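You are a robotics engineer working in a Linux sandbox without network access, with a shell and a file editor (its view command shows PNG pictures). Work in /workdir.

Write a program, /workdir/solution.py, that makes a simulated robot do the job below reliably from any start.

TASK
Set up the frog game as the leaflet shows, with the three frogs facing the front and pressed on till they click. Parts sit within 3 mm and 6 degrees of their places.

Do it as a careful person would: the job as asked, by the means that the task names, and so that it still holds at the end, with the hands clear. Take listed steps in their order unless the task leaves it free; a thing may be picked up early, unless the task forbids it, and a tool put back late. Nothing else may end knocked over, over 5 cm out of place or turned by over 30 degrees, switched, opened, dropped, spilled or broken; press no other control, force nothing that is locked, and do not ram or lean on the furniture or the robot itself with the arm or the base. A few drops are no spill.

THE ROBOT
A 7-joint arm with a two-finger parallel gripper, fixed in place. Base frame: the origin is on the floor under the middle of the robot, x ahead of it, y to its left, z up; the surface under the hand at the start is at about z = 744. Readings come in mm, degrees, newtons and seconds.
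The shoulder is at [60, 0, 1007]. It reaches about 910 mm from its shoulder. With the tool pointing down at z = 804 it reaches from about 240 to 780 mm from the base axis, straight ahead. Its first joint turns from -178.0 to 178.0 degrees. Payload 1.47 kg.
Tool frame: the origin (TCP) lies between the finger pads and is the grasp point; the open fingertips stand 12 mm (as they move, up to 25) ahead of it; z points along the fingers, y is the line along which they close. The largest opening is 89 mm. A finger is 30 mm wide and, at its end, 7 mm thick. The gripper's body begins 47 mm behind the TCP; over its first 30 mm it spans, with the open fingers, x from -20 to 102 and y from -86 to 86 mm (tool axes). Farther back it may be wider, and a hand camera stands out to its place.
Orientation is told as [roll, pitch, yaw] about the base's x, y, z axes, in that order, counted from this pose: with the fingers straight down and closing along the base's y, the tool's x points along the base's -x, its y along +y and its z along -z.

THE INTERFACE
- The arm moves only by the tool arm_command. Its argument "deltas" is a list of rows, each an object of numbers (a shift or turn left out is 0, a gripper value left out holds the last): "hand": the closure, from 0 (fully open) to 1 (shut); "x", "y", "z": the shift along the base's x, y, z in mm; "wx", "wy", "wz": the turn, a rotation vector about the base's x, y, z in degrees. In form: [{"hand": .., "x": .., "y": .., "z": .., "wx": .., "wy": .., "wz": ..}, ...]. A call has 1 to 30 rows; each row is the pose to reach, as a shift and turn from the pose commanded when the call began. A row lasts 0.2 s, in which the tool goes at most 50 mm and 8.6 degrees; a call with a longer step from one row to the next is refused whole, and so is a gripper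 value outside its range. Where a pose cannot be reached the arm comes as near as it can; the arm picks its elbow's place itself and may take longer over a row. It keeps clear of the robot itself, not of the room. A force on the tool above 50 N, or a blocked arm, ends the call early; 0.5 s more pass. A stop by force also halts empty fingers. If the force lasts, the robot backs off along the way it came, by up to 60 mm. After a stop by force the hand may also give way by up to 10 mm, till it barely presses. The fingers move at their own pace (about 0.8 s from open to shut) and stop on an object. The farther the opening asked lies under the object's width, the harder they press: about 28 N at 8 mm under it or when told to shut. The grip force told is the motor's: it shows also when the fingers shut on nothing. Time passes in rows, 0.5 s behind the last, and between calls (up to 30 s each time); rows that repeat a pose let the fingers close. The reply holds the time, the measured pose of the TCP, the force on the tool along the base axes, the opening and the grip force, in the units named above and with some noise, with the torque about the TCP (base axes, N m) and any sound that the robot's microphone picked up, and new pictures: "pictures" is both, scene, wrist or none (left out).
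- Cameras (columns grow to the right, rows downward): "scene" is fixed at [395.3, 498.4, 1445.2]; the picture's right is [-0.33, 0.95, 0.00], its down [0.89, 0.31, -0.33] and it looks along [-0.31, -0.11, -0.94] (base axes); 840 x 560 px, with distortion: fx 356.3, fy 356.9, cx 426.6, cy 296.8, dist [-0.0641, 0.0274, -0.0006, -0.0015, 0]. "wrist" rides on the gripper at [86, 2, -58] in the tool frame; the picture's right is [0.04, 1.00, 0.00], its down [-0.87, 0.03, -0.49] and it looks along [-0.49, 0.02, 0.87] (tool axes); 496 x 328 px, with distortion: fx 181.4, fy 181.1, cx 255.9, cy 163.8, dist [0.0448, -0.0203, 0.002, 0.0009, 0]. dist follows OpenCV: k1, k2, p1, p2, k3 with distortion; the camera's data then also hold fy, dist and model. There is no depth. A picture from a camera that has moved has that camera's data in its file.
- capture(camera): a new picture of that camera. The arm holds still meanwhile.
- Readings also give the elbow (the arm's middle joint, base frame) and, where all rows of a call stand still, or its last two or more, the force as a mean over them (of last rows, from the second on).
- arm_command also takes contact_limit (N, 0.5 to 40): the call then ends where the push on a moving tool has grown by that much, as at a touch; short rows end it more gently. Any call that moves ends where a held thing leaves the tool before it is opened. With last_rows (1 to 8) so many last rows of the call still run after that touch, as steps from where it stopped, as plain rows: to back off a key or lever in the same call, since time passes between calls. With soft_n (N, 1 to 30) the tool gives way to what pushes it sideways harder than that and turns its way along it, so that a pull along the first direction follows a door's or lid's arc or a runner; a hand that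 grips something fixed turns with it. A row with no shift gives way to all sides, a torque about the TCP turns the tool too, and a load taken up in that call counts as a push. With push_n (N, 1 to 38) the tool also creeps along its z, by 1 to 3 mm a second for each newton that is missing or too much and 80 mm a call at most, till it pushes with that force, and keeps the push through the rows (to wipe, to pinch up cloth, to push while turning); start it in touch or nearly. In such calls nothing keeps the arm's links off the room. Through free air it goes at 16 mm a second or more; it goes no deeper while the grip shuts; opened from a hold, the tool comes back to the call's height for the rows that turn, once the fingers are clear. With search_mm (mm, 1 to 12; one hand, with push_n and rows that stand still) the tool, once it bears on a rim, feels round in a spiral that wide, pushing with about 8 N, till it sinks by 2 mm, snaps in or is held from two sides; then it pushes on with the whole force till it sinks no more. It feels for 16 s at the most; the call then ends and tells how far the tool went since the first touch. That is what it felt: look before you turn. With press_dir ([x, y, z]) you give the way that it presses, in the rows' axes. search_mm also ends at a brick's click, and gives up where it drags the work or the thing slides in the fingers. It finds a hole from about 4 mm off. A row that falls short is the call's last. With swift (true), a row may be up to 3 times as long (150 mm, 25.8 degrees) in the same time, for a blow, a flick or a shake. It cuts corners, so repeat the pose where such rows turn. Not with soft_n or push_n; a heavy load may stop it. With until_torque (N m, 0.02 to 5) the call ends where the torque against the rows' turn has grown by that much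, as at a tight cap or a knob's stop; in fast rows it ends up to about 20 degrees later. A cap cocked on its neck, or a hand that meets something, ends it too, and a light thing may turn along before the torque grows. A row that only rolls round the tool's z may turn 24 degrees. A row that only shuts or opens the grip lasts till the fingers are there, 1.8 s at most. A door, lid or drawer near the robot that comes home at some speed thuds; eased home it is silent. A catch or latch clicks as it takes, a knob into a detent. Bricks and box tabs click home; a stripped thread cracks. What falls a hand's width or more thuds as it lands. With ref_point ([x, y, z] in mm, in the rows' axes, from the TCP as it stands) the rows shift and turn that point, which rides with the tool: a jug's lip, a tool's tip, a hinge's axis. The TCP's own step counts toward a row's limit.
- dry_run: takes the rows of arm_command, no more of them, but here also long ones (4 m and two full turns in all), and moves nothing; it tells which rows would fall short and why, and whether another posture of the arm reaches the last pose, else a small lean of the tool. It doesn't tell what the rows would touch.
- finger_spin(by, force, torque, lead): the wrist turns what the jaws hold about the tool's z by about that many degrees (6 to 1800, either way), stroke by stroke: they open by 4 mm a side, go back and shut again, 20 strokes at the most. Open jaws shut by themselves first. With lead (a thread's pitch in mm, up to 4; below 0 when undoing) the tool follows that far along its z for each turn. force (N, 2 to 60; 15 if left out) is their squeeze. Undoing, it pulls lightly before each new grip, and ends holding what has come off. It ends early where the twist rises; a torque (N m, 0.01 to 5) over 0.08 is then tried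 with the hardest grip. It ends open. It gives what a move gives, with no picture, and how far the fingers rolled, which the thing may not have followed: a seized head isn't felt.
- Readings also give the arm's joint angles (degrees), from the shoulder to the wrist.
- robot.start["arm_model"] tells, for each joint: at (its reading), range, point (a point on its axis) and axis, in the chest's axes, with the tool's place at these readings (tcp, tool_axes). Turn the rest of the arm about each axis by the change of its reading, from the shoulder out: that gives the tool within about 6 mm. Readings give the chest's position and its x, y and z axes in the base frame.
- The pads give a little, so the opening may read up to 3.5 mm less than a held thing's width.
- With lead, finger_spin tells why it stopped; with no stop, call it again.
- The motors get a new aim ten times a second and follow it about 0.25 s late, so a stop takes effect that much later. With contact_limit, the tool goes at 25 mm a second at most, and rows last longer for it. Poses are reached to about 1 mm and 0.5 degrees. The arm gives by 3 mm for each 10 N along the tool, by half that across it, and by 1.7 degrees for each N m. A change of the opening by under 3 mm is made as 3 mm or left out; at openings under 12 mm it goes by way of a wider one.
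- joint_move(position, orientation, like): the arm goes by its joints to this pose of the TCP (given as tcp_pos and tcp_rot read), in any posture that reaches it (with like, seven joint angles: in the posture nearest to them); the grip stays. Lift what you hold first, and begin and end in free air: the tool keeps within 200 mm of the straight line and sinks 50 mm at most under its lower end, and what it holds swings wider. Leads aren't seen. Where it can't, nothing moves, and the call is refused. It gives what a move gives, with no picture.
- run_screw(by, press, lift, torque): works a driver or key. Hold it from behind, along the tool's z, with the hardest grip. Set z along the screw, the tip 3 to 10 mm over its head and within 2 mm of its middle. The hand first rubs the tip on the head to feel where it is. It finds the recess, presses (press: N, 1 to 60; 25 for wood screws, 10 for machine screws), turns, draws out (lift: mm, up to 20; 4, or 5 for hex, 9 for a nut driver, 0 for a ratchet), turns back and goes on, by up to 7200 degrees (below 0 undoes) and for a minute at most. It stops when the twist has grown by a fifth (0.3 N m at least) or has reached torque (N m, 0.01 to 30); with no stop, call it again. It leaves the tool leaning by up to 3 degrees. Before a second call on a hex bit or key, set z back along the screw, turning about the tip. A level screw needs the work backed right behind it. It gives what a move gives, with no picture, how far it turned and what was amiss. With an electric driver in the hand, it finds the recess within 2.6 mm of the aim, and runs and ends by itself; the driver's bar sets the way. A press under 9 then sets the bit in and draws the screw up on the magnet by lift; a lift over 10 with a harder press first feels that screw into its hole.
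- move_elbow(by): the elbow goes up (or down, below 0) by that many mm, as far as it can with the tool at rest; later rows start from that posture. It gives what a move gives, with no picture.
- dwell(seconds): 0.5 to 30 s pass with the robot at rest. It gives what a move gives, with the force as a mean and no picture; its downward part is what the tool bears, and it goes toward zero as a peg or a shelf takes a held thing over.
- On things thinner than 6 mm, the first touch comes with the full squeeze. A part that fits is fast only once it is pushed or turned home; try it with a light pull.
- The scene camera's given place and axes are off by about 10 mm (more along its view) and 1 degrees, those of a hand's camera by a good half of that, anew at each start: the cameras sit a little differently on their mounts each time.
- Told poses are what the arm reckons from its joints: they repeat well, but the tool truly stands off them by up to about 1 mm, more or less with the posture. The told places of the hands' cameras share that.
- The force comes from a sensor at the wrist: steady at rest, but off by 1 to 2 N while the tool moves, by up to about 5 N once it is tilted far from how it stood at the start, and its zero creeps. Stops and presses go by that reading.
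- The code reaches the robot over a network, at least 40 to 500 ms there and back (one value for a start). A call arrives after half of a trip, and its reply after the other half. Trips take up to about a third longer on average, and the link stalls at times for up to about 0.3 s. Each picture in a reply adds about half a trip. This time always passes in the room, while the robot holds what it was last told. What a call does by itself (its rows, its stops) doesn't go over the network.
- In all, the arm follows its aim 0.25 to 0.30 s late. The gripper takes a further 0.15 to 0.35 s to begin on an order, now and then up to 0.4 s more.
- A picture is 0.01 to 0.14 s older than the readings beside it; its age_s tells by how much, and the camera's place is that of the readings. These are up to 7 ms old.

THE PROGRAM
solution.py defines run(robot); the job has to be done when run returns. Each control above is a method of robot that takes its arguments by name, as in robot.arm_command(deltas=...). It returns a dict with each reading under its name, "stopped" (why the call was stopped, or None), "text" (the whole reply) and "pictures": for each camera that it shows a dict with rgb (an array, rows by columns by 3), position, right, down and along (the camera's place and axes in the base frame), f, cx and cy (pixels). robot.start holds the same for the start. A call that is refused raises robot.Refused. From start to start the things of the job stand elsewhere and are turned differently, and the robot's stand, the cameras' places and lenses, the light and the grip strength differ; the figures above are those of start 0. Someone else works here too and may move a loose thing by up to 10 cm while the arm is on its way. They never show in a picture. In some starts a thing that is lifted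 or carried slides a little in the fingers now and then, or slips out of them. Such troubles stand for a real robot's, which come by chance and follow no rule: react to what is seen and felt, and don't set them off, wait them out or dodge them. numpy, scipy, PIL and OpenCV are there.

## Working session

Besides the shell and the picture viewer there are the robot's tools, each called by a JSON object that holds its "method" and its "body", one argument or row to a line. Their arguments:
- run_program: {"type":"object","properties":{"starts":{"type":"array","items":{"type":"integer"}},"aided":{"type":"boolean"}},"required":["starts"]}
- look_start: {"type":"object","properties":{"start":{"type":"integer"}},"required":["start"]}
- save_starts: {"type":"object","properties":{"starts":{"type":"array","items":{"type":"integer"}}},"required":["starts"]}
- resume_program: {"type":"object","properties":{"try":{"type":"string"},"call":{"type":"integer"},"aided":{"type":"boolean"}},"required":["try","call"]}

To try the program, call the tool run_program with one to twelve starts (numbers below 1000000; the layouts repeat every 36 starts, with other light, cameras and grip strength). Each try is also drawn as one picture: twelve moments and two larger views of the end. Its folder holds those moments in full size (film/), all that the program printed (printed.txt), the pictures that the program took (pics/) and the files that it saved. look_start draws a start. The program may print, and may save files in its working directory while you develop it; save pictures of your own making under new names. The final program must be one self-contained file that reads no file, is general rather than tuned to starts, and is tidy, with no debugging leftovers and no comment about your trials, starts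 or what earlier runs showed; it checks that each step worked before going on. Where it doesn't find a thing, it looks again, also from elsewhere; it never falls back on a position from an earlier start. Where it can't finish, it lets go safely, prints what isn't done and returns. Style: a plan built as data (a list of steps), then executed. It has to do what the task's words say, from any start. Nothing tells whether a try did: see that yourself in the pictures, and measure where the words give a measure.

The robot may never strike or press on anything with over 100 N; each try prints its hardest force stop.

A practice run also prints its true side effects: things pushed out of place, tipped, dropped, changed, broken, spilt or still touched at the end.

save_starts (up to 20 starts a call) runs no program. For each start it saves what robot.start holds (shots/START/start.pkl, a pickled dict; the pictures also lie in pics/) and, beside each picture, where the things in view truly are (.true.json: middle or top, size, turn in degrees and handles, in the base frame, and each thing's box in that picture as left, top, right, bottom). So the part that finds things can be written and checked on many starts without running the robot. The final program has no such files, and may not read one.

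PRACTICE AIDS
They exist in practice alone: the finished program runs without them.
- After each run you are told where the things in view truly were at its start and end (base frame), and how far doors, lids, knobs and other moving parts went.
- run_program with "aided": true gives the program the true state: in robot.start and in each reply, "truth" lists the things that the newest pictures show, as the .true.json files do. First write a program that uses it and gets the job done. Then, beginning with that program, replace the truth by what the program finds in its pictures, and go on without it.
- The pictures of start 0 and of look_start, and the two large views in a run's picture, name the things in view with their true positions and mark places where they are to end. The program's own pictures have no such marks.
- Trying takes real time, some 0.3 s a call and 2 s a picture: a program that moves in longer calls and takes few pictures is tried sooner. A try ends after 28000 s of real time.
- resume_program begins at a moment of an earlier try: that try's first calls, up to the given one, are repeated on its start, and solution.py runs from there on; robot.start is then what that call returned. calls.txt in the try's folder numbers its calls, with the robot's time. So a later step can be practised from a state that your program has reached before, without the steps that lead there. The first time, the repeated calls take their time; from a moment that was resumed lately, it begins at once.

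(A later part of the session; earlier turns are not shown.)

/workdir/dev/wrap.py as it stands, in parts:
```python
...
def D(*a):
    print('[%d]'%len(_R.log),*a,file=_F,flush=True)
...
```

```bash
cd /workdir && wc -l solution.py solution_040.py && python3 lg.py 041 | tail -30; echo; grep -E "==" runs/041_start3012/dev.txt | cut -c1-110; echo; tail -45 runs/041_start3012/dev.txt | cut -c1-190
```

```text
  1952 solution.py
  1798 solution_040.py
  3750 total
##### 041_start3012
[33] == green frog on the left
[37] pick cost 16.3 lean 1>1 axis z final False width 48.6 gap 62.6
[53] pick cost 11.5 lean 31>60 axis y final False width 39.1 gap 53.1
[98] == green frog on the right
[102] pick cost 16.0 lean 1>1 axis z final False width 48.6 gap 62.6
[120] pick cost 11.4 lean 31>60 axis y final False width 39.1 gap 53.1
[166] == gold frog in the middle
[171] pick cost 7.8 lean 0>0 axis x final True width 46.3 gap 53.3
[188] hunt gold frog [607. 206. 841.] yaw-95 up 0.47 <err [ 0.3 -0.5] top-0.2 y0.8 t0/0>
[200] snap F [-1.0, -0.6, 33.1]
[204] == paddle wheel in its cradle
[227] LEVEL [9]
[354] == upper silver ring on the right post
[361] refit/pick silver ring [-0.1 -0.2 -0. -0. 0. 0. ] 0.02 <err [-80.8 -29.4] top-1.0 y0.0 t0/0>
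[361] TROUBLE the silver ring has moved
[368] refit/follow_up silver ring [0. 0. 0. 0. 0. 0.] 0.00 <err [-81. -29.4] top-1.0 y0.0 t0/0>
[368] hunt silver ring [525. -42. 754.] yaw122 up 0.85 <err [0.2 0.1] top-1.1 y0.0 t0/0>
[389] == back board
[398] CARRY board holder [20.5 27. 2.1 -0.4 0.5 6.3]
[425] == side board on the left
[448] 5 row 5: touch F [4.0, 1.1, -1.7]
[449] SEARCH [-0.3, 0.5, -1.2] F [-0.1, -2.3, 7.4]
[449] let go: off [ 1.7 0.2 -1.5 -0.2 -0.2 0.5] F [-0.1 -2.3 7.4]
[456] == side board on the right
[477] SEARCH [1.1, 1.5, -0.9] F [-10.0, -2.8, 8.5]
[477] let go: off [ 2.4 0.6 -0.8 -1.5 0.2 -0.2] F [-10. -2.8 8.5]
[484] == review
[497] wheel tilt [6]
[497] END real 1261s cpu 119s 

[33] == green frog on the left
[98] == green frog on the right
[166] == gold frog in the middle
[204] == paddle wheel in its cradle
[239] == arch on the left
[263] == arch on the right
[288] == lower gold ring on the left post
[312] == lower silver ring on the right post
[333] == upper gold ring on the left post
[354] == upper silver ring on the right post
[364] == upper silver ring on the right post
[389] == back board
[425] == side board on the left
[456] == side board on the right
[484] == review

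[414]   fit/track_base 1 [-0.2 -0.2 -0.   0.  -0.  -0.1] 0.92  <err [ 0.1 -0.6] top-35.8 y-0.2 t0/0>
[416]     4 row 13: touch    F [0.4, 0.8, 0.2]
[419]     3.5 row 11: touch    F [-0.1, 0.7, 0.3]
[419]   let go: off [ 0.1 -0.3 -0.1 -0.  -0.  -0.1] F [-0.1  0.7  0.3]
[424]   POSTURE [  -5.   17.    0.   99.   50.   67. -106.] [-64.  41.  75. 103.   5.  52. -79.]
[425]   fit/track_base 2 [-0.  -0.3 -0.   0.  -0.   0. ] 0.98  <err [-0.  -0.8] top-35.8 y-0.1 t0/0>
[425]   refit/follow_up back board [ 0.1 -0.3  0.  -0.1 -0.  -0.1] 0.80 <err [ 0.7 -0.6] top-0.1 y-0.2 t0/0>
[425] == side board on the left
[431]   refit/follow_up side board [ 1.7  1.6 -0.1 -0.1 -0.  -0.4] 0.59 <err [ 1.  -0.5] top-0.1 y-0.1 t0/0>
[431]   pick cost 2.4 lean 0>0 axis y final True width 8.0 gap 22.0
[434]   refit/pick side board [ 0.6  0.3 -0.  -0.   0.   0. ] 0.63 <err [ 1.6 -0.3] top-0.1 y-0.1 t0/0>
[438]   held gap 7.9
[441]   fit/check_hold 1 [ 0.4  0.4 -0.3 -0.   0.3  0. ] 0.95 <err [ 0.6 -0.3] top-0.6 y0.3 t0/0> 
[441]   fit/track_base 1 [-0.3  0.3  0.  -0.   0.  -0.1] 0.94  <err [ 0.6 -0.6] top-35.8 y-0.2 t0/0>
[443]     4 row 13: touch    F [-0.8, 0.3, 0.9]
[447]     3.5 row 6: touch    F [0.9, 0.9, -0.9]
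[448]     5 row 5: touch    F [4.0, 1.1, -1.7]
[449]     SEARCH    [-0.3, 0.5, -1.2] F [-0.1, -2.3, 7.4]
[449]   let go: off [ 1.7  0.2 -1.5 -0.2 -0.2  0.5] F [-0.1 -2.3  7.4]
[456]   fit/track_base 2 [-0.4  0.2  0.  -0.   0.   0. ] 0.94  <err [0.5 0.5] top-35.7 y-0.1 t0/0>
[456]   refit/follow_up side board [ 1.8  0.5 -0.   0.1 -0.   0.2] 0.59 <err [0.5 0.1] top-0.0 y0.1 t0/0>
[456] == side board on the right
[460]   refit/follow_up side board [ 2.2  1.2 -0.  -0.1 -0.  -0.6] 0.60 <err [ 0.4 -0.3] top-0.1 y-0.3 t0/0>
[460]   pick cost 4.0 lean 15>15 axis y final True width 8.0 gap 22.0
[463]   refit/pick side board [-0.3 -0.1 -0.   0.   0.  -0.1] 0.60 <err [ 0.1 -0.3] top-0.1 y-0.4 t0/0>
[466]   held gap 7.9
[470]   fit/check_hold 1 [-0.4 -0.3 -0.4 -0.  -0.6  0. ] 0.80 <err [ 0.  -0.6] top-0.3 y-0.1 t0/0> 
[470]   fit/track_base 1 [ 0.2 -0.1  0.  -0.  -0.   0.1] 0.94  <err [0.2 0. ] top-35.8 y0.0 t0/0>
[472]     4 row 13: touch    F [-1.4, 0.6, 2.4]
[476]     3.5 row 5: touch    F [0.5, 0.5, 0.5]
[477]     SEARCH    [1.1, 1.5, -0.9] F [-10.0, -2.8, 8.5]
[477]   let go: off [ 2.4  0.6 -0.8 -1.5  0.2 -0.2] F [-10.   -2.8   8.5]
[484]   fit/track_base 2 [ 0.2 -0.3 -0.   0.   0.   0.1] 0.93  <err [-0.1  0. ] top-35.8 y-0.0 t0/0>
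[484]   refit/follow_up side board [ 1.3  0.2  0.2  0.1 -0.   0.1] 0.67 <err [ 0.  -0.6] top0.2 y-0.0 t0/0>
[484] == review
[490]   fit/track_base 3 [ 0.  -0.3  0.  -0.   0.  -0. ] 0.92  <err [-0.   0.2] top-35.7 y-0.1 t0/0>
[490]   refit/review paddle wheel [-0.9 -0.5 -0.1  5.7 -0.  -0.1] 0.70 <err [ 0.2 -0.6] top-0.5 y-0.2 t6/6>
[495]   refit/is_level paddle wheel [-1.2 -0.7 -0.1  5.2 -0.   0. ] 0.69 <err [ 0.  -0.4] top-0.6 y-0.1 t5/6>
[495]   refit/review arch [-0.2 -0.2  0.  -0.  -0.   0.3] 0.48 <err [0.2 0.4] top0.5 y0.2 t0/0>
[495]   refit/review arch [ 0.3 -0.5  0.   0.   0.  -0.3] 0.46 <err [ 0.  -0.7] top0.5 y-0.4 t0/0>
[495]   refit/review back board [-0.3  0.2  0.2  0.3 -0.  -0.1] 0.68 <err [ 0.6 -0.4] top0.2 y-0.1 t0/0>
[495]   refit/review side board [1.4 0.2 0.  0.2 0.  0.3] 0.71 <err [-0.  -0.2] top0.0 y0.2 t0/0>
[495]   refit/review side board [ 1.6  0.2  0.1 -0.2 -0.  -0.1] 0.52 <err [ 0.4 -0.6] top0.1 y-0.2 t0/0>
[497] wheel tilt [6]
[497] END real 1261s cpu 119s {'arm_command': 1065, 'n_arm_command': 367, 'capture': 75, 'n_capture': 127, 'joint_move': 4, 'n_joint_move': 3}
```

```bash
cd /workdir && python3 - <<'E'
import difflib
def rd(f):
    out=[];t0=0
    for l in open(f):
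        p=l.split(); t=float(p[1]); out.append((int(p[0]),p[3][0],t-t0,t)); t0=t
    return out
a=rd('runs/040_start3012/calls.txt'); b=rd('runs/041_start3012/calls.txt')
import numpy as np
n,m=len(a),len(b); D=np.zeros((n+1,m+1)); D[:,0]=np.arange(n+1); D[0]=np.arange(m+1)
c=lambda x,y:3 if x[1]!=y[1] else min(1.5,abs(x[2]-y[2])/(1+.3*y[2]))
for i in range(n):
    for j in range(m): D[i+1,j+1]=min(D[i,j]+c(a[i],b[j]),D[i,j+1]+1,D[i+1,j]+1)
i,j=n,m; R=[]
while i and j:
    if abs(D[i,j]-D[i-1,j-1]-c(a[i-1],b[j-1]))<1e-9:
        if c(a[i-1],b[j-1])>.8: R.append('diff %s %s'%(tuple(np.round(x,1) if not isinstance(x,str) else x for x in a[i-1]),tuple(np.round(x,1) if not isinstance(x,str) else x for x in b[j-1])))
        i-=1;j-=1
    elif abs(D[i,j]-D[i-1,j]-1)<1e-9: R.append('only040 %d %s %.1f @%.0f'%a[i-1]); i-=1
    else: R.append('only041 %d %s %.1f @%.0f'%b[j-1]); j-=1
print('; '.join(R[::-1]).replace('np.float64','').replace('np.int64',''))
E
grep -n "search_mm\|push_n\|def " src/*.py | grep -n -i -E "search|push|slide|drag|seat|insert|press|bring|closer" 
```

```text
only040 15 a 0.8 @38; only040 80 a 1.0 @219; only040 81 a 1.0 @220; only040 97 a 1.2 @248; diff ((107), 'a', (13.5), (278.8)) ((103), 'a', (8.6), (264.1)); only041 107 a 1.1 @271; only041 111 a 1.0 @282; only040 122 j 1.8 @313; only040 128 a 1.1 @334; only040 146 a 1.0 @378; only040 152 a 1.1 @389; only040 153 a 1.0 @390; only040 170 a 1.2 @420; only040 184 a 1.0 @453; only040 185 a 1.1 @454; only040 188 a 3.3 @460; only040 189 a 3.4 @464; only040 190 c 0.1 @464; only040 192 a 1.4 @469; only040 193 a 1.3 @470; only040 194 a 2.6 @473; only040 195 c 0.1 @473; only040 196 a 5.2 @478; only040 197 c 0.1 @478; only040 198 a 4.9 @483; only040 199 a 2.6 @486; only040 200 c 0.1 @486; only040 201 a 3.1 @489;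 only040 202 a 1.4 @490; only040 203 a 1.6 @492; only040 205 a 3.4 @499; only040 208 a 1.1 @503; only040 209 a 1.0 @504; only040 210 a 1.0 @505; only040 211 a 1.6 @506; diff ((219), 'a', (4.0), (522.5)) ((189), 'a', (6.9), (462.3)); only041 191 a 2.0 @467; only040 235 a 2.6 @552; only040 250 a 1.0 @588; only040 252 a 1.1 @590; diff ((260), 'a', (5.5), (609.0)) ((228), 'a', (3.0), (543.8)); only041 241 j 1.7 @572; only040 286 a 1.1 @669; only040 287 a 1.1 @670; only040 290 a 1.0 @674; only040 313 a 1.1 @726; only040 314 a 1.1 @727; diff ((318), 'a', (2.7), (732.5)) ((282), 'a', (7.3), (665.7)); only040 353 j 1.6 @813; only041 339 a 1.2 @795; only041 356 c 0.1 @830; only041 357 a 4.2 @835; only041 358 c 0.1 @835; only041 359 a 4.4 @839; only041 360 a 2.6 @842; only041 361 c 0.1 @842; only041 363 a 0.9 @844; only041 364 a 2.6 @847; only041 365 a 4.2 @851; only041 368 c 0.1 @856; only041 369 a 3.1 @859; only041 370 c 0.1 @859; only041 371 a 5.8 @865; only041 380 a 2.0 @883; diff ((412), 'a', (7.5), (947.0)) ((390), 'a', (4.5), (902.4)); diff ((416), 'a', (6.7), (957.6)) ((394), 'a', (4.0), (912.5)); only040 439 a 1.0 @1010; only040 440 a 1.2 @1012; only041 427 j 2.0 @985; only041 436 a 1.0 @1003; diff ((471), 'a', (2.7), (1076.7)) ((449), 'a', (18.1), (1044.7)); only041 455 a 1.0 @1057; only040 486 a 1.0 @1108; only041 475 a 1.0 @1109
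48:src/30_arm.py:95:            self.aim = self.pose if stop or "push_n" in options else chunk[-1]
138:src/60_planner.py:278:    def slides(self, thing):
156:src/70_game.py:195:                arm.follow([arm.aim], rest=2, push_n=8, search_mm=6, press_dir=[0, 0, -1])
160:src/70_game.py:227:    def press(self, frog):
166:src/70_game.py:309:    def bring(self, step):
```

```bash
cd /workdir && sed -n 165,275p src/70_game.py; sed -n 70,135p src/30_arm.py; python3 - <<'E'
def rd(f):
    out=[];t0=0
    for l in open(f):
        p=l.split(); t=float(p[1]); out.append('%s%s%.1f'%(p[0],p[3][0],t-t0)); t0=t
    return out
print(' '.join(rd('runs/040_start3012/calls.txt')[205:242])); print(' '.join(rd('runs/041_start3012/calls.txt')[178:206]))
E
sed -n '/^\[166\] ==/,/^\[204\] ==/p' runs/041_start3012/dev.txt | cut -c1-150
```

```text
        if not arm.follow([shifted(tool, -10 * Z)], pace=3, contact_limit=4):
            raise Trouble(f"the {self.held.shape.name} does not touch down")
        tool = shifted(tool, (arm.pose - tool)[2, 3] * Z)
        self.held.pose = inverse(tool) @ stand
        arm.move([shifted(tool, 5 * Z)])

    def put(self, place, travel=None):
        """Lowers the held part into a place, feeling for the opening if need be, and lets go."""
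        arm, shape = self.arm, self.held.shape
        tabbed = bool(shape.holder) and place[2, 2] > 0.9
        travel = travel or TAB * tabbed
        for _ in range(4):
            hover = shifted(place @ inverse(self.held.pose), (travel + 30) * Z)
            self.go(hover)
            view = self.look()
            if not self.check_hold(view) and travel and not tabbed:
                raise Trouble(f"the {shape.name} has shifted in the fingers")
            if self.scene.base.is_under(place[:3, 3]):
                place = self.scene.track_base([view], Thing(shape, view.tool @ self.held.pose)) @ place
            if np.any(np.greater(apart(hover, shifted(place @ inverse(self.held.pose), (travel + 30) * Z)), (8, 6))):
                continue
            if tabbed:
                self.feel_hold(place)
            tool = place @ inverse(self.held.pose)
            if travel:
                arm.move([shifted(tool, (travel + 5) * Z)], within=(0.6, 0.4), contact_limit=5)
            arm.follow([shifted(tool, -4 * Z)], pace=2.5, contact_limit=3.5)
            if SLACK < (arm.pose - tool)[2, 3] < travel - 4:
                arm.follow([shifted(tool, -4 * Z)], pace=2.5, contact_limit=5)
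            if travel and (arm.pose - tool)[2, 3] > SLACK:
                arm.follow([arm.aim], rest=2, push_n=8, search_mm=6, press_dir=[0, 0, -1])
            if not travel or (arm.pose - tool)[2, 3] < SLACK:
                return self.let_go(place)
            arm.follow([shifted(tool, ((arm.pose - tool)[2, 3] + 1) * Z)], pace=4)
            arm.move([shifted(tool, (travel + 20) * Z)], contact_limit=9)
        raise Trouble(f"the {shape.name} does not go in")

    def let_go(self, place):
        self.part.pose, self.held = place, None
        self.scene.things.append(self.part)
        self.release(self.origin.grip.gap)

    def release(self, gap):
        """Eases the fingers off, opens them and draws them back."""
        self.arm.set_gap(self.arm.gap + 3)
        self.arm.set_gap(gap)
        back = between(self.arm.aim, self.arm.aim @ pose(-45 * Z), 12, 90)
        self.arm.follow(itertools.compress(back, self.planner.kinematics.solve(back)[1]), contact_limit=10)

    def reach_for(self, thing, choices):
        """Brings the open fingers round a part that is in its place, with the handiest of some grips, and returns that."""
        costs = self.planner.costs(thing, [thing.pose], choices)[0] + [grip.cost for grip in choices]
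        if np.isinf(costs.min()):
            raise Trouble(f"the fingers can't get at the {thing.shape.name}")
        grip = choices[costs.argmin()]
        tool = thing.pose @ grip.pose
        self.go(tool @ pose(-45 * Z), grip.gap)
        self.arm.follow([tool], contact_limit=4)
        if apart(self.arm.pose, tool)[0] > SLACK:
            raise Trouble(f"the fingers don't go over the {thing.shape.name}")
        return grip

    def press(self, frog):
        """Holds a frog by its body, with the fingertips on its hind legs, and bears down till it clicks."""
        arm, shape = self.arm, frog.shape
        if arm.clicked_at(frog.centre):
            return
        width = 0.65 * shape.faces[0].width
        tcp = (0, 2, shape.saddle + 2 + fingertip(width))
        grip = self.reach_for(frog, [Grip(pose(tcp, turn(Z, yaw) @ DOWN), width, width + 14, 0) for yaw in (90, -90)])
        arm.set_gap(0)
        tool, unloaded = frog.pose @ grip.pose, arm.force[2]
        for _ in range(18):
            if arm.clicked_at(frog.centre) or arm.force[2] - unloaded > 38:
                break
            if arm.follow([shifted(arm.aim, arm.force * (0.6, 0.6, 0) - 3 * Z)], rest=2):
                break
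        arm.follow([shifted(tool, (arm.pose - tool)[2, 3] * Z)], pace=8)
        self.release(grip.gap)
        if not arm.clicked_at(frog.centre):
            raise Trouble(f"the {shape.name} did not click")

    def level(self, wheel):
        """Closes the fingers on the wheel's vanes to set them as the leaflet shows.

        The axle tends to roll in its notches, so it is left leaning against one of their walls.
        """
        choices = grips(replace(wheel.shape, faces=wheel.shape.faces[:1]), [(Z, (wheel.centre - self.scene.base.centre)[2])])
        for wall in (1, -1, 1):
            grip = self.reach_for(wheel, [Grip(pose((0, -1.5 * side, -4), turn(X, 2 * side)) @ grip.pose, grip.width, grip.width + 14,
                                               grip.cost + 9 * (side != wall)) for grip in choices for side in (1, -1)])
            self.arm.set_gap(grip.width - 3)
            self.release(grip.gap)
            if self.is_level(wheel):
                return

    def is_level(self, wheel):
        seen, _ = self.scene.refit(wheel, self.inspect(wheel, 3, [self.look()]))
        return abs(wrap(4 * rotvec((inverse(wheel.pose) @ seen.pose)[:3, :3])[0])) / 4 < 7.8

    def make_room(self, thing):
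        """Sets one of a part's nearest neighbours aside, or else draws the part into the open."""
        distances = {other: np.linalg.norm(other.centre - thing.centre) for other in self.scene.loose(*self.scene.shapes.values())}
        for other in sorted(distances, key=distances.get)[1:]:
            if distances[other] < 75 + thing.shape.radius and not other.shape.holder and np.isfinite(self.planner.aside(other).cost):
                self.locate(other)
                transfer = self.planner.aside(other)
                self.pick(other, transfer)
                self.put(transfer.destination)
                return self.locate(other)
        self.draw_out(thing)
    def read(self, reply):
        self.pose = pose(reply["tcp_pos"], Rotation.from_euler("xyz", reply["tcp_rot"], degrees=True).as_matrix() @ DOWN)
        self.joints = np.array(reply["joint angles"])
        self.gap = reply["finger_gap"]
        self.force = np.array(reply["force"])
        if any(sound in str(reply.get("heard")) for sound in ("snap", "click")):
            self.clicks.append(self.pose[:3, 3])

    def follow(self, waypoints, gap=None, pace=45, rest=1, **options):
        """Goes through the poses. Returns why it stopped short, or None."""
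        poses = []
        for point in waypoints:
            poses += between(poses[-1] if poses else self.aim, point, pace, 8.3)
        poses += poses[-1:] * rest
        for first in range(0, len(poses), 30):
            chunk = poses[first:first + 30]
            ways = [np.r_[p[:3, 3] - self.aim[:3, 3], rotvec(p[:3, :3] @ self.aim[:3, :3].T)].round(4) for p in chunk]
            grip = {} if gap is None else {"hand": float(np.clip(1 - gap / OPEN, 0, 1))}
            rows = [dict(zip(("x", "y", "z", "wx", "wy", "wz"), way.tolist()), **grip) for way in ways]
            try:
                reply = self.robot.arm_command(deltas=rows, **options)
            except self.robot.Refused as refusal:
                raise Trouble(f"the move was refused ({refusal})") from None
            self.read(reply)
            stop = reply["stopped"] or ("out of reach" if "out of reach" in reply["text"] else None)
            self.aim = self.pose if stop or "push_n" in options else chunk[-1]
            if stop and "left the tool" in stop:
                raise Dropped("it slipped out of the fingers")
            if stop:
                return stop.split(";")[0]
        return None

    def move(self, waypoints, within=(1.8, 1.0), **options):
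        """Goes through free air, and corrects what error is left."""
        for _ in range(4):
            stop = self.follow(waypoints, **options)
            if stop or np.linalg.norm(self.force) > 11:
                kind = NoWay if stop and ("reach" in stop or "body" in stop) else Trouble
                raise kind(f"the hand was held up ({stop or 'by a force'})")
            if np.all(np.less(apart(self.pose, self.aim), within)):
                return
            self.aim, waypoints = self.pose, waypoints[-1:]

    def take_posture(self, joints):
        """Comes back to the same pose with the joints near the given angles."""
        orientation = Rotation.from_matrix(self.aim[:3, :3] @ DOWN).as_euler("xyz", degrees=True)
        with suppress(self.robot.Refused):
            self.read(self.robot.joint_move(position=self.aim[:3, 3].tolist(), orientation=orientation.tolist(), like=joints.tolist()))
            self.aim = self.pose

    def set_gap(self, gap):
        self.follow([self.aim], gap=gap, rest=0)

    def clicked_at(self, point):
        return any(np.linalg.norm((place - point)[:2]) < 35 for place in self.clicks)


206c0.1 207a2.3 208a1.1 209a1.0 210a1.0 211a1.6 212a2.8 213a1.3 214a1.3 215a2.6 216c0.1 217a3.8 218c0.1 219a4.0 220a2.7 221a1.4 222a1.3 223a1.2 224a1.3 225a1.2 226a1.2 227a1.3 228a1.2 229a1.2 230a1.7 231a1.3 232a1.5 233a2.6 234a5.4 235a2.6 236c0.1 237a5.0 238c0.1 239a8.1 240a2.9 241a3.4 242c0.1
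179a4.2 180c0.1 181a2.2 182a2.2 183a1.4 184a1.3 185a2.7 186c0.1 187a4.1 188c0.2 189a6.9 190a2.6 191a2.0 192a1.2 193a1.3 194a1.2 195a1.3 196a1.2 197a1.2 198a1.3 199a1.2 200a1.2 201a1.7 202a1.8 203a1.2 204a2.7 205a5.4 206c0.1
[166] == gold frog in the middle
[171]   refit/follow_up gold frog [-0.1 -0.1 -0.1  0.   0.  -0.1] 0.85 <err [ 0.5 -0.9] top0.0 y0.3 t0/0>
[171]   pick cost 7.8 lean 0>0 axis x final True width 46.3 gap 53.3
[174]   refit/pick gold frog [0.1 0.3 0.1 0.  0.  0.1] 0.77 <err [ 0.8 -1. ] top0.1 y0.3 t0/0>
[177]   held gap 48.0
[180]   fit/check_hold 1 [0.1 1.3 1.1 0.9 0.  0. ] 0.82 <err [-0.7 -0.1] top-0.3 y0.0 t0/0> 
[180]   fit/track_base 1 [ 0.2 -0.5  0.1  0.  -0.   0. ] 0.96  <err [-0.2 -1. ] top-35.7 y-0.1 t0/0>
[182]     3.5 row 8: touch    F [-0.1, 0.3, -2.0]
[182]   let go: off [-0.3 -1.1  1.5 -0.2 -0.1  0.1] F [-0.1  0.3 -2. ]
[188]   fit/track_base 2 [ 0.2 -0.2  0.1  0.  -0.  -0. ] 0.97  <err [ 0. -1.] top-35.6 y-0.1 t0/0>
[188]   refit/follow_up gold frog [ 0.   0.1  0.3 -0.   0.   0.5] 0.41 <err [-0.1 -0.6] top-1.1 y0.4 t0/0>
[188]   hunt gold frog [607. 206. 841.] yaw-95 up 0.47 <err [ 0.3 -0.5] top-0.2 y0.8 t0/0>
[200]       snap   F [-1.0, -0.6, 33.1]
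[204] == paddle wheel in its cradle
```

```bash
cd /workdir && cat > solution.py <<'E'
def run(robot):
    print(robot.start["stopped"], "|", robot.start["text"][:500])
E
```

```text
(no output)
```

{"method": "resume_program", "body": {
  "try": "040_start3012",
  "call": 230,
  "aided": true
}}

```text
start 3012: the program ran to its end; ended at 538 s after 0 calls; force stops 1, the hardest at 50 N; side effects: rana frog big is still touched; picture: runs/042_start3012/film.png
truly, at the start (base frame, mm): yellow back board middle [572.0, 436.0, 820.0], turned 169.0 degrees; blue side board middle [584.0, 493.0, 800.0], turned -11.0 degrees; blue side board middle [595.0, 549.0, 800.0], turned -11.0 degrees; red paddle wheel middle [391.0, 179.0, 764.0], turned -56.0 degrees; white arch middle [506.0, -214.0, 787.0], turned 131.0 degrees; white arch middle [542.0, -182.0, 787.0], turned 131.0 degrees; gold throwing ring middle [389.0, 309.0, 755.0], turned 50.0 degrees; gold throwing ring middle [687.0, -251.0, 755.0], turned 73.0 degrees; silver throwing ring middle [502.0, -58.0, 755.0], turned -164.0 degrees; silver throwing ring middle [444.0, -71.0, 755.0], turned -3.0 degrees; large gold frog middle [647.0, -28.0, 781.0], turned -92.0 degrees; small green frog middle [578.0, -78.0, 767.0], turned 63.0 degrees; small green frog middle [715.0, -182.0, 767.0], turned 151.0 degrees; arch holder middle [524.0, -198.0, 760.0], turned -49.0 degrees; frog game base middle [559.0, 212.0, 803.0], turned -96.0 degrees
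truly, at the end (base frame, mm): yellow back board middle [572.0, 436.0, 820.0], turned 169.0 degrees; blue side board middle [584.0, 493.0, 800.0], turned -11.0 degrees; blue side board middle [595.0, 549.0, 800.0], turned -11.0 degrees; red paddle wheel middle [391.0, 179.0, 764.0], turned -56.0 degrees; white arch middle [506.0, -214.0, 787.0], turned 131.0 degrees; white arch middle [542.0, -182.0, 787.0], turned 131.0 degrees; gold throwing ring middle [389.0, 309.0, 755.0], turned 50.0 degrees; gold throwing ring middle [687.0, -251.0, 755.0], turned 73.0 degrees; silver throwing ring middle [502.0, -58.0, 755.0], turned -164.0 degrees; silver throwing ring middle [444.0, -71.0, 755.0], turned -3.0 degrees; large gold frog middle [605.0, 207.0, 851.0], turned -96.0 degrees; small green frog middle [618.0, 287.0, 844.0], turned -96.0 degrees; small green frog middle [600.0, 125.0, 844.0], turned -96.0 degrees; frog game base middle [559.0, 212.0, 803.0], turned -96.0 degrees; leaflet middle [886.0, 267.0, 880.0], turned -80.0 degrees; slotted board holder middle [583.0, 493.0, 760.0], turned -101.0 degrees
None | t: 538.2
tcp_pos: [609.0, 206.0, 877.1]
tcp_rot: [-0.1, 0.3, 173.7]
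force: [-1.0, -0.2, 0.3]
ft_torque: [0.1, -0.18, -0.03]
finger_gap: 30.7
gripper_force: 28.4
joint angles: [1.0, 28.9, 23.6, 95.8, -13.3, 57.8, 35.4]
elbow: [243.0, 24.1, 1239.9]
joints allow a turn about the tool's z of: [150.0, -230.0]
chest position: [-0.0, 0.1, 1007.0]
chest axes: [[1.0, 0.0, 0.0], [0.0, 1.0, 0.0], [0.0, 0.0, 1.0]]
stops so far: 1, the hardest at 50 N
```

```bash
cd /workdir && cp solution.py probe.py && cp solution_040.py solution.py && wc -l solution.py
```

```text
1798 solution.py
```

```bash
cd /workdir && cp probe.py solution.py
```

```text
(no output)
```

{"method": "resume_program", "body": {
  "try": "040_start3012",
  "call": 229,
  "aided": true
}}

```text
start 3012: the program ran to its end; ended at 537 s after 0 calls; force stops 1, the hardest at 50 N; side effects: rana frog big is still touched; picture: runs/043_start3012/film.png
truly, at the start (base frame, mm): yellow back board middle [572.0, 436.0, 820.0], turned 169.0 degrees; blue side board middle [584.0, 493.0, 800.0], turned -11.0 degrees; blue side board middle [595.0, 549.0, 800.0], turned -11.0 degrees; red paddle wheel middle [391.0, 179.0, 764.0], turned -56.0 degrees; white arch middle [506.0, -214.0, 787.0], turned 131.0 degrees; white arch middle [542.0, -182.0, 787.0], turned 131.0 degrees; gold throwing ring middle [389.0, 309.0, 755.0], turned 50.0 degrees; gold throwing ring middle [687.0, -251.0, 755.0], turned 73.0 degrees; silver throwing ring middle [502.0, -58.0, 755.0], turned -164.0 degrees; silver throwing ring middle [444.0, -71.0, 755.0], turned -3.0 degrees; large gold frog middle [647.0, -28.0, 781.0], turned -92.0 degrees; small green frog middle [578.0, -78.0, 767.0], turned 63.0 degrees; small green frog middle [715.0, -182.0, 767.0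], turned 151.0 degrees; arch holder middle [524.0, -198.0, 760.0], turned -49.0 degrees; frog game base middle [559.0, 212.0, 803.0], turned -96.0 degrees
truly, at the end (base frame, mm): yellow back board middle [572.0, 436.0, 820.0], turned 169.0 degrees; blue side board middle [584.0, 493.0, 800.0], turned -11.0 degrees; blue side board middle [595.0, 549.0, 800.0], turned -11.0 degrees; red paddle wheel middle [391.0, 179.0, 764.0], turned -56.0 degrees; white arch middle [506.0, -214.0, 787.0], turned 131.0 degrees; white arch middle [542.0, -182.0, 787.0], turned 131.0 degrees; gold throwing ring middle [389.0, 309.0, 755.0], turned 50.0 degrees; gold throwing ring middle [687.0, -251.0, 755.0], turned 73.0 degrees; silver throwing ring middle [502.0, -58.0, 755.0], turned -164.0 degrees; silver throwing ring middle [444.0, -71.0, 755.0], turned -3.0 degrees; large gold frog middle [605.0, 207.0, 851.0], turned -96.0 degrees; small green frog middle [618.0, 287.0, 844.0], turned -96.0 degrees; small green frog middle [600.0, 125.0, 844.0], turned -96.0 degrees; frog game base middle [559.0, 212.0, 803.0], turned -96.0 degrees; leaflet middle [886.0, 267.0, 880.0], turned -80.0 degrees; slotted board holder middle [583.0, 493.0, 760.0], turned -101.0 degrees
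None | t: 536.5
tcp_pos: [608.5, 205.9, 877.2]
tcp_rot: [-0.4, 1.1, 173.7]
force: [-0.2, -0.4, 28.7]
mean force: [-0.34, -0.4, 28.9]
ft_torque: [-0.08, 0.34, -0.01]
finger_gap: 30.7
gripper_force: 27.7
joint angles: [0.7, 28.3, 23.8, 96.9, -13.5, 56.4, 35.5]
elbow: [241.0, 22.8, 1241.9]
joints allow a turn about the tool's z of: [150.0, -230.0]
chest position: [-0.5, -0.1, 1007.0]
chest axes: [[1.0, 0.0, 0.0006], [0.0, 1.0, 0.0002], [-0.0006, -0.0002, 1.0]]
heard: snap
stops so far: 1, the hardest at 5
```

```bash
cd /workdir && cp solution_040.py solution.py && python3 - <<'E'
def rd(f):
    out=[];t0=0
    for l in open(f):
        p=l.split(); t=float(p[1]); out.append('%s%s%.1f'%(p[0],p[3][0],t-t0)); t0=t
    return out
print(' '.join(rd('runs/040_start3012/calls.txt')[33:222])); print(); print(' '.join(rd('runs/041_start3012/calls.txt')[33:182]))
E
```

```text
34c0.1 35a35.1 36c0.1 37a3.9 38c0.3 39a12.2 40a2.8 41c0.1 42a2.9 43a1.5 44a1.6 45a4.0 46a3.4 47c0.1 48a4.0 49a1.4 50a1.2 51a2.6 52c0.1 53a4.2 54c0.1 55a9.0 56a2.6 57c0.1 58a2.9 59a1.5 60a1.6 61a5.5 62a6.2 63c0.1 64a4.0 65a1.4 66a1.2 67a2.6 68c0.1 69a4.2 70c0.1 71a6.1 72a2.7 73c0.1 74a3.0 75a1.4 76a1.6 77a6.4 78c0.1 79a2.3 80a1.0 81a1.0 82a2.2 83a1.4 84a1.2 85a2.6 86c0.1 87a4.0 88c0.1 89a4.5 90a2.6 91a1.5 92a1.2 93a1.3 94a1.2 95a1.2 96a1.3 97a1.2 98a1.2 99a1.5 100a1.4 101a1.2 102a2.6 103a4.9 104c0.1 105a4.6 106c0.1 107a13.5 108a2.7 109c0.1 110a3.0 111a1.4 112a1.7 113a6.7 114a3.5 115c0.1 116a3.9 117a1.4 118a1.2 119a2.7 120c0.1 121a4.3 122j1.8 123c0.1 124a13.3 125a2.6 126c0.1 127a3.0 128a1.1 129a1.4 130a1.6 131a5.6 132a4.7 133c0.1 134a3.8 135a1.3 136a1.3 137a2.6 138c0.1 139a5.4 140a2.6 141c0.1 142a6.5 143a2.7 144c0.1 145a3.0 146a1.0 147a1.4 148a1.7 149a5.0 150c0.1 151a2.2 152a1.1 153a1.0 154a2.1 155a1.4 156a1.2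 157a2.7 158c0.1 159a3.7 160c0.1 161a5.6 162a2.7 163a1.2 164a1.3 165a1.2 166a1.3 167a1.2 168a1.2 169a1.3 170a1.2 171a1.4 172a1.4 173a1.5 174a2.6 175a3.8 176a2.6 177c0.1 178a4.9 179c0.1 180a8.0 181a2.6 182c0.2 183a3.0 184a1.0 185a1.1 186a1.5 187a1.6 188a3.3 189a3.4 190c0.1 191a3.7 192a1.4 193a1.3 194a2.6 195c0.1 196a5.2 197c0.1 198a4.9 199a2.6 200c0.1 201a3.1 202a1.4 203a1.6 204a4.2 205a3.4 206c0.1 207a2.3 208a1.1 209a1.0 210a1.0 211a1.6 212a2.8 213a1.3 214a1.3 215a2.6 216c0.1 217a3.8 218c0.1 219a4.0 220a2.7 221a1.4 222a1.3

34a30.6 35c0.2 36a3.8 37c0.1 38a11.7 39a2.6 40c0.1 41a3.0 42a1.2 43a1.7 44a3.9 45a3.5 46c0.1 47a3.9 48a1.4 49a1.2 50a2.6 51c0.1 52a4.1 53c0.1 54a8.7 55a2.7 56c0.1 57a2.9 58a1.2 59a1.7 60a5.3 61a6.3 62c0.1 63a3.9 64a1.4 65a1.2 66a2.6 67c0.1 68a4.1 69c0.1 70a5.9 71a2.6 72c0.1 73a3.0 74a1.4 75a1.7 76a7.1 77c0.1 78a3.0 79a2.2 80a1.4 81a1.3 82a2.6 83c0.1 84a3.9 85c0.1 86a4.4 87a2.6 88a1.5 89a1.2 90a1.2 91a1.3 92a1.2 93a1.3 94a1.2 95a1.4 96a1.4 97a1.3 98a2.6 99a5.0 100c0.2 101a4.4 102c0.1 103a8.6 104a2.6 105c0.1 106a2.9 107a1.1 108a1.4 109a1.7 110a6.7 111a1.0 112a3.5 113c0.1 114a3.9 115a1.4 116a1.4 117a2.7 118c0.0 119a4.5 120c0.1 121a11.6 122a2.6 123c0.2 124a2.9 125a1.4 126a1.7 127a6.5 128a4.5 129c0.1 130a3.8 131a1.4 132a1.5 133a2.6 134c0.1 135a5.1 136a2.6 137c0.1 138a6.1 139a2.6 140c0.1 141a2.9 142a1.3 143a1.6 144a5.0 145c0.1 146a2.2 147a2.1 148a1.4 149a1.2 150a2.7 151c0.1 152a3.8 153c0.1 154a4.7 155a2.6 156a1.3 157a1.2 158a1.2 159a1.3 160a1.2 161a1.2 162a1.3 163a1.4 164a1.4 165a1.2 166a2.7 167a5.0 168a2.6 169c0.1 170a4.8 171c0.2 172a7.8 173a2.6 174c0.1 175a2.9 176a1.4 177a1.7 178a3.8 179a4.2 180c0.1 181a2.2 182a2.2
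```

```bash
cd /workdir && cat > probe.py <<'E'
def run(robot):
    s = robot.start
    print(s["stopped"], s["tcp_pos"], s["tcp_rot"], s["force"], s["finger_gap"], s["text"].splitlines()[-2:])
E
cp probe.py solution.py
```

```text
(no output)
```

{"method": "resume_program", "body": {
  "try": "040_start3012",
  "call": 99,
  "aided": true
}}

```text
start 3012: the program ran to its end; ended at 250 s after 0 calls; force stops 0; side effects: rana frog left is still touched; picture: runs/044_start3012/film.png
truly, at the start (base frame, mm): yellow back board middle [572.0, 436.0, 820.0], turned 169.0 degrees; blue side board middle [584.0, 493.0, 800.0], turned -11.0 degrees; blue side board middle [595.0, 549.0, 800.0], turned -11.0 degrees; red paddle wheel middle [391.0, 179.0, 764.0], turned -56.0 degrees; white arch middle [506.0, -214.0, 787.0], turned 131.0 degrees; white arch middle [542.0, -182.0, 787.0], turned 131.0 degrees; gold throwing ring middle [389.0, 309.0, 755.0], turned 50.0 degrees; gold throwing ring middle [687.0, -251.0, 755.0], turned 73.0 degrees; silver throwing ring middle [502.0, -58.0, 755.0], turned -164.0 degrees; silver throwing ring middle [444.0, -71.0, 755.0], turned -3.0 degrees; large gold frog middle [647.0, -28.0, 781.0], turned -92.0 degrees; small green frog middle [578.0, -78.0, 767.0], turned 63.0 degrees; small green frog middle [715.0, -182.0, 767.0], turned 151.0 degrees; arch holder middle [524.0, -198.0, 760.0], turned -49.0 degrees; frog game base middle [559.0, 212.0, 803.0], turned -96.0 degrees
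truly, at the end (base frame, mm): yellow back board middle [572.0, 436.0, 820.0], turned 169.0 degrees; blue side board middle [584.0, 493.0, 800.0], turned -11.0 degrees; blue side board middle [595.0, 549.0, 800.0], turned -11.0 degrees; red paddle wheel middle [391.0, 179.0, 764.0], turned -56.0 degrees; white arch middle [506.0, -214.0, 787.0], turned 131.0 degrees; white arch middle [542.0, -182.0, 787.0], turned 131.0 degrees; gold throwing ring middle [389.0, 309.0, 755.0], turned 50.0 degrees; gold throwing ring middle [687.0, -251.0, 755.0], turned 73.0 degrees; silver throwing ring middle [502.0, -58.0, 755.0], turned -164.0 degrees; silver throwing ring middle [444.0, -71.0, 755.0], turned -3.0 degrees; large gold frog middle [647.0, -28.0, 781.0], turned -92.0 degrees; small green frog middle [618.0, 287.0, 844.0], turned -96.0 degrees; small green frog middle [715.0, -182.0, 767.0], turned 151.0 degrees; frog game base middle [559.0, 212.0, 803.0], turned -96.0 degrees; slotted board holder middle [583.0, 493.0, 760.0], turned -101.0 degrees; leaflet middle [886.0, 267.0, 880.0], turned -80.0 degrees
None [621.5, 286.7, 871.3] [-0.5, 0.1, 173.9] [-0.4, -0.3, -0.2] 22.3 ['chest position: [-0.0, 0.1, 1007.0]', 'chest axes: [[1.0, 0.0, 0.0], [0.0, 1.0, 0.0], [0.0, 0.0, 1.0]]']
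```

{"method": "resume_program", "body": {
  "try": "040_start3012",
  "call": 186,
  "aided": true
}}

```text
start 3012: the program ran to its end; ended at 455 s after 0 calls; force stops 1, the hardest at 50 N; side effects: rana frog big is still touched; picture: runs/045_start3012/film.png
truly, at the start (base frame, mm): yellow back board middle [572.0, 436.0, 820.0], turned 169.0 degrees; blue side board middle [584.0, 493.0, 800.0], turned -11.0 degrees; blue side board middle [595.0, 549.0, 800.0], turned -11.0 degrees; red paddle wheel middle [391.0, 179.0, 764.0], turned -56.0 degrees; white arch middle [506.0, -214.0, 787.0], turned 131.0 degrees; white arch middle [542.0, -182.0, 787.0], turned 131.0 degrees; gold throwing ring middle [389.0, 309.0, 755.0], turned 50.0 degrees; gold throwing ring middle [687.0, -251.0, 755.0], turned 73.0 degrees; silver throwing ring middle [502.0, -58.0, 755.0], turned -164.0 degrees; silver throwing ring middle [444.0, -71.0, 755.0], turned -3.0 degrees; large gold frog middle [647.0, -28.0, 781.0], turned -92.0 degrees; small green frog middle [578.0, -78.0, 767.0], turned 63.0 degrees; small green frog middle [715.0, -182.0, 767.0], turned 151.0 degrees; arch holder middle [524.0, -198.0, 760.0], turned -49.0 degrees; frog game base middle [559.0, 212.0, 803.0], turned -96.0 degrees
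truly, at the end (base frame, mm): yellow back board middle [572.0, 436.0, 820.0], turned 169.0 degrees; blue side board middle [584.0, 493.0, 800.0], turned -11.0 degrees; blue side board middle [595.0, 549.0, 800.0], turned -11.0 degrees; red paddle wheel middle [391.0, 179.0, 764.0], turned -56.0 degrees; white arch middle [506.0, -214.0, 787.0], turned 131.0 degrees; white arch middle [542.0, -182.0, 787.0], turned 131.0 degrees; gold throwing ring middle [389.0, 309.0, 755.0], turned 50.0 degrees; gold throwing ring middle [687.0, -251.0, 755.0], turned 73.0 degrees; silver throwing ring middle [502.0, -58.0, 755.0], turned -164.0 degrees; silver throwing ring middle [444.0, -71.0, 755.0], turned -3.0 degrees; large gold frog middle [649.0, -29.0, 782.0], turned -92.0 degrees; small green frog middle [618.0, 287.0, 844.0], turned -96.0 degrees; small green frog middle [600.0, 125.0, 844.0], turned -96.0 degrees; arch holder middle [524.0, -198.0, 760.0], turned -49.0 degrees; frog game base middle [559.0, 212.0, 803.0], turned -96.0 degrees; leaflet middle [886.0, 267.0, 880.0], turned -80.0 degrees
stopped in row 1: the force on the tool passed its limit at 50 N (the readings are from after the stop); the commanded pose is now the measured one [646.9, -29.5, 781.5] [-6.9, 0.2, 88.2] [-0.9, 0.3, 0.8] 53.3 ['stops so far: 1, the hardest at 50 N', 'stopped in row 1: the force on the tool passed its limit at 50 N (the readings are from after the stop); the commanded pose is now the measured one']
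```

```bash
cd /workdir && cp solution_040.py solution.py; sed -n '/def pick/,/def check_hold/p' src/70_game.py
```

```text
    def pick(self, thing, transfer):
        """Takes a last look, grips the part and lifts it clear."""
        grip, name = transfer.grip, thing.shape.name
        if np.isinf(transfer.cost):
            raise Trouble(f"the fingers can't get at the {name}")
        tool = grip.on(transfer.source)
        self.reaches[thing] += 1
        self.go(tool @ pose(-45 * Z), grip.gap)
        seen, rating = self.scene.refit(thing, [self.look()])
        if rating < 0.2 or np.linalg.norm(seen.centre - thing.centre) > 3.5:
            raise Trouble(f"the {name} has moved")
        self.arm.move([tool], within=(0.9, 0.6), contact_limit=4)
        if grip.scoop is not None:
            tool = shifted(tool, 24 * Z + 4 * tool[:3, 2] * (1, 1, 0))
            self.arm.follow([tool], pace=5)
        self.arm.set_gap(grip.width - 12)
        gap = self.arm.gap
        if abs(gap - grip.width) > 4.5:
            self.release(grip.gap)
            raise Trouble(f"the fingers did not get hold of the {name}")
        self.scene.forget(thing)
        del self.reaches[thing]
        self.part, self.held, self.origin = thing, Thing(thing.shape, inverse(grip.pose)), transfer
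        self.arm.move([shifted(tool, (2 * thing.shape.raised + 20) * Z)], contact_limit=9)
        if abs(self.arm.gap - gap) > 3:
            raise Trouble(f"the {name} has slid in the fingers")

    def check_hold(self, view):
```

```bash
cd /workdir; md5sum solution.py runs/040_start*/solution.py | awk '{print $1}' | sort | uniq -c; python3 -c "import solution; print(solution.run)"; grep -n -E "^import|^from|#" solution.py | head -20; tail -25 solution.py; cat runs/040_start*/printed.txt | sed 's/^.*: //' | sort | uniq -c
```

```text
     13 9fdfe35f9be997309895184d538e917a
<function run at 0x7f4ec1e67240>
7:import itertools
8:from collections import Counter
9:from contextlib import suppress
10:from dataclasses import dataclass, field, replace
12:import cv2
13:import numpy as np
14:from scipy.spatial.transform import Rotation
29:# ---------------------------------------------------------------- geometry
119:# ---------------------------------------------------------------- shapes, at nominal size; the front is -y
126:    patches: list  # sets of points, midway between the sides; the pads should cover some of each
134:    centre: np.ndarray                         # of its mass
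135:    pieces: list                               # convex point sets that make up the outline
136:    blocks: np.ndarray                         # (low, high) corners of the boxes that enclose it
138:    rests: tuple = ((0, 0, -1),)               # the directions that can point down when it lies still
139:    likenesses: tuple = (np.eye(3),)           # turns that leave it the same
140:    raised: float = 0                          # the height of its origin when it stands upright
141:    holder: str = ""                           # what it waits in
142:    berths: tuple = ()                         # the slots of that holder in which it can be set down
143:    brim: tuple = (0, 0, 0)                    # x, z and slope of its top edge, where it is taken when it lies flat
144:    slots: tuple = ()                          # where along y it takes other things
            with suppress(Trouble):
                game.recover(trouble)
    return False


def execute(game, plan):
    """Works through the steps, coming back to a failed one before the next stage or layer. Returns those that are not done."""
    undone = []
    for _, steps in itertools.groupby(plan, lambda step: (step.stage, step.place[2, 3])):
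        failed = [step for step in steps if not attempt(game, step)]
        undone += [step for step in failed if not attempt(game, step)]
    return undone


def run(robot):
    game, undone = Game(robot), PLAN
    try:
        game.get_bearings()
        undone = execute(game, PLAN)
        undone += execute(game, game.review())
    except Trouble as trouble:
        print(trouble)
    with suppress(Trouble):
        game.withdraw()
    print("Not done: " + ", ".join(step.title for step in undone) if undone else "The game is set up.")
     12 The game is set up.
      7 it slipped out of the fingers
      1 the arch does not come to sit in its place
```

View /workdir/runs/040_start3016/film.png

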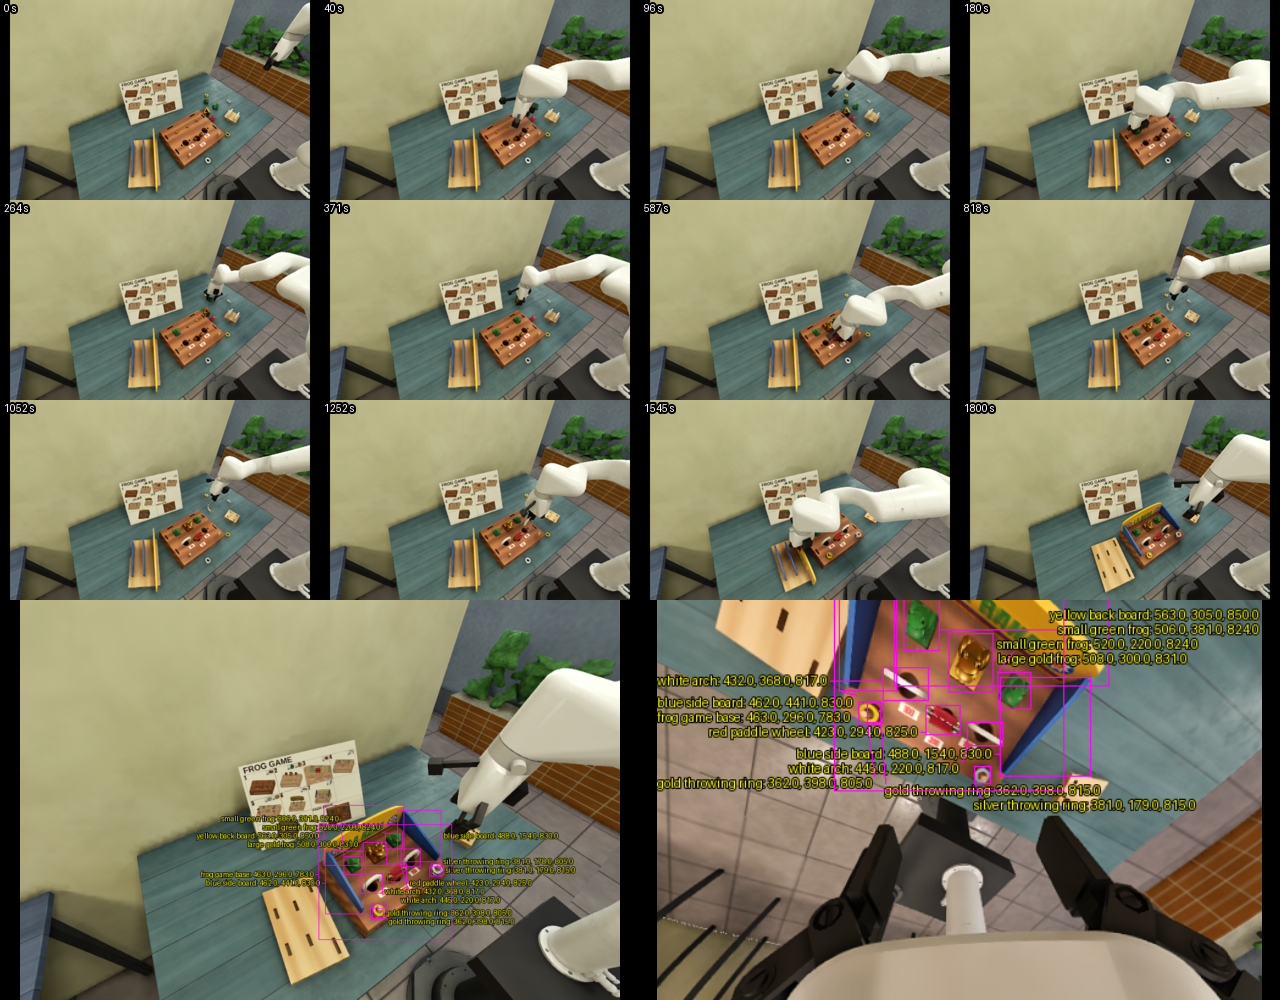

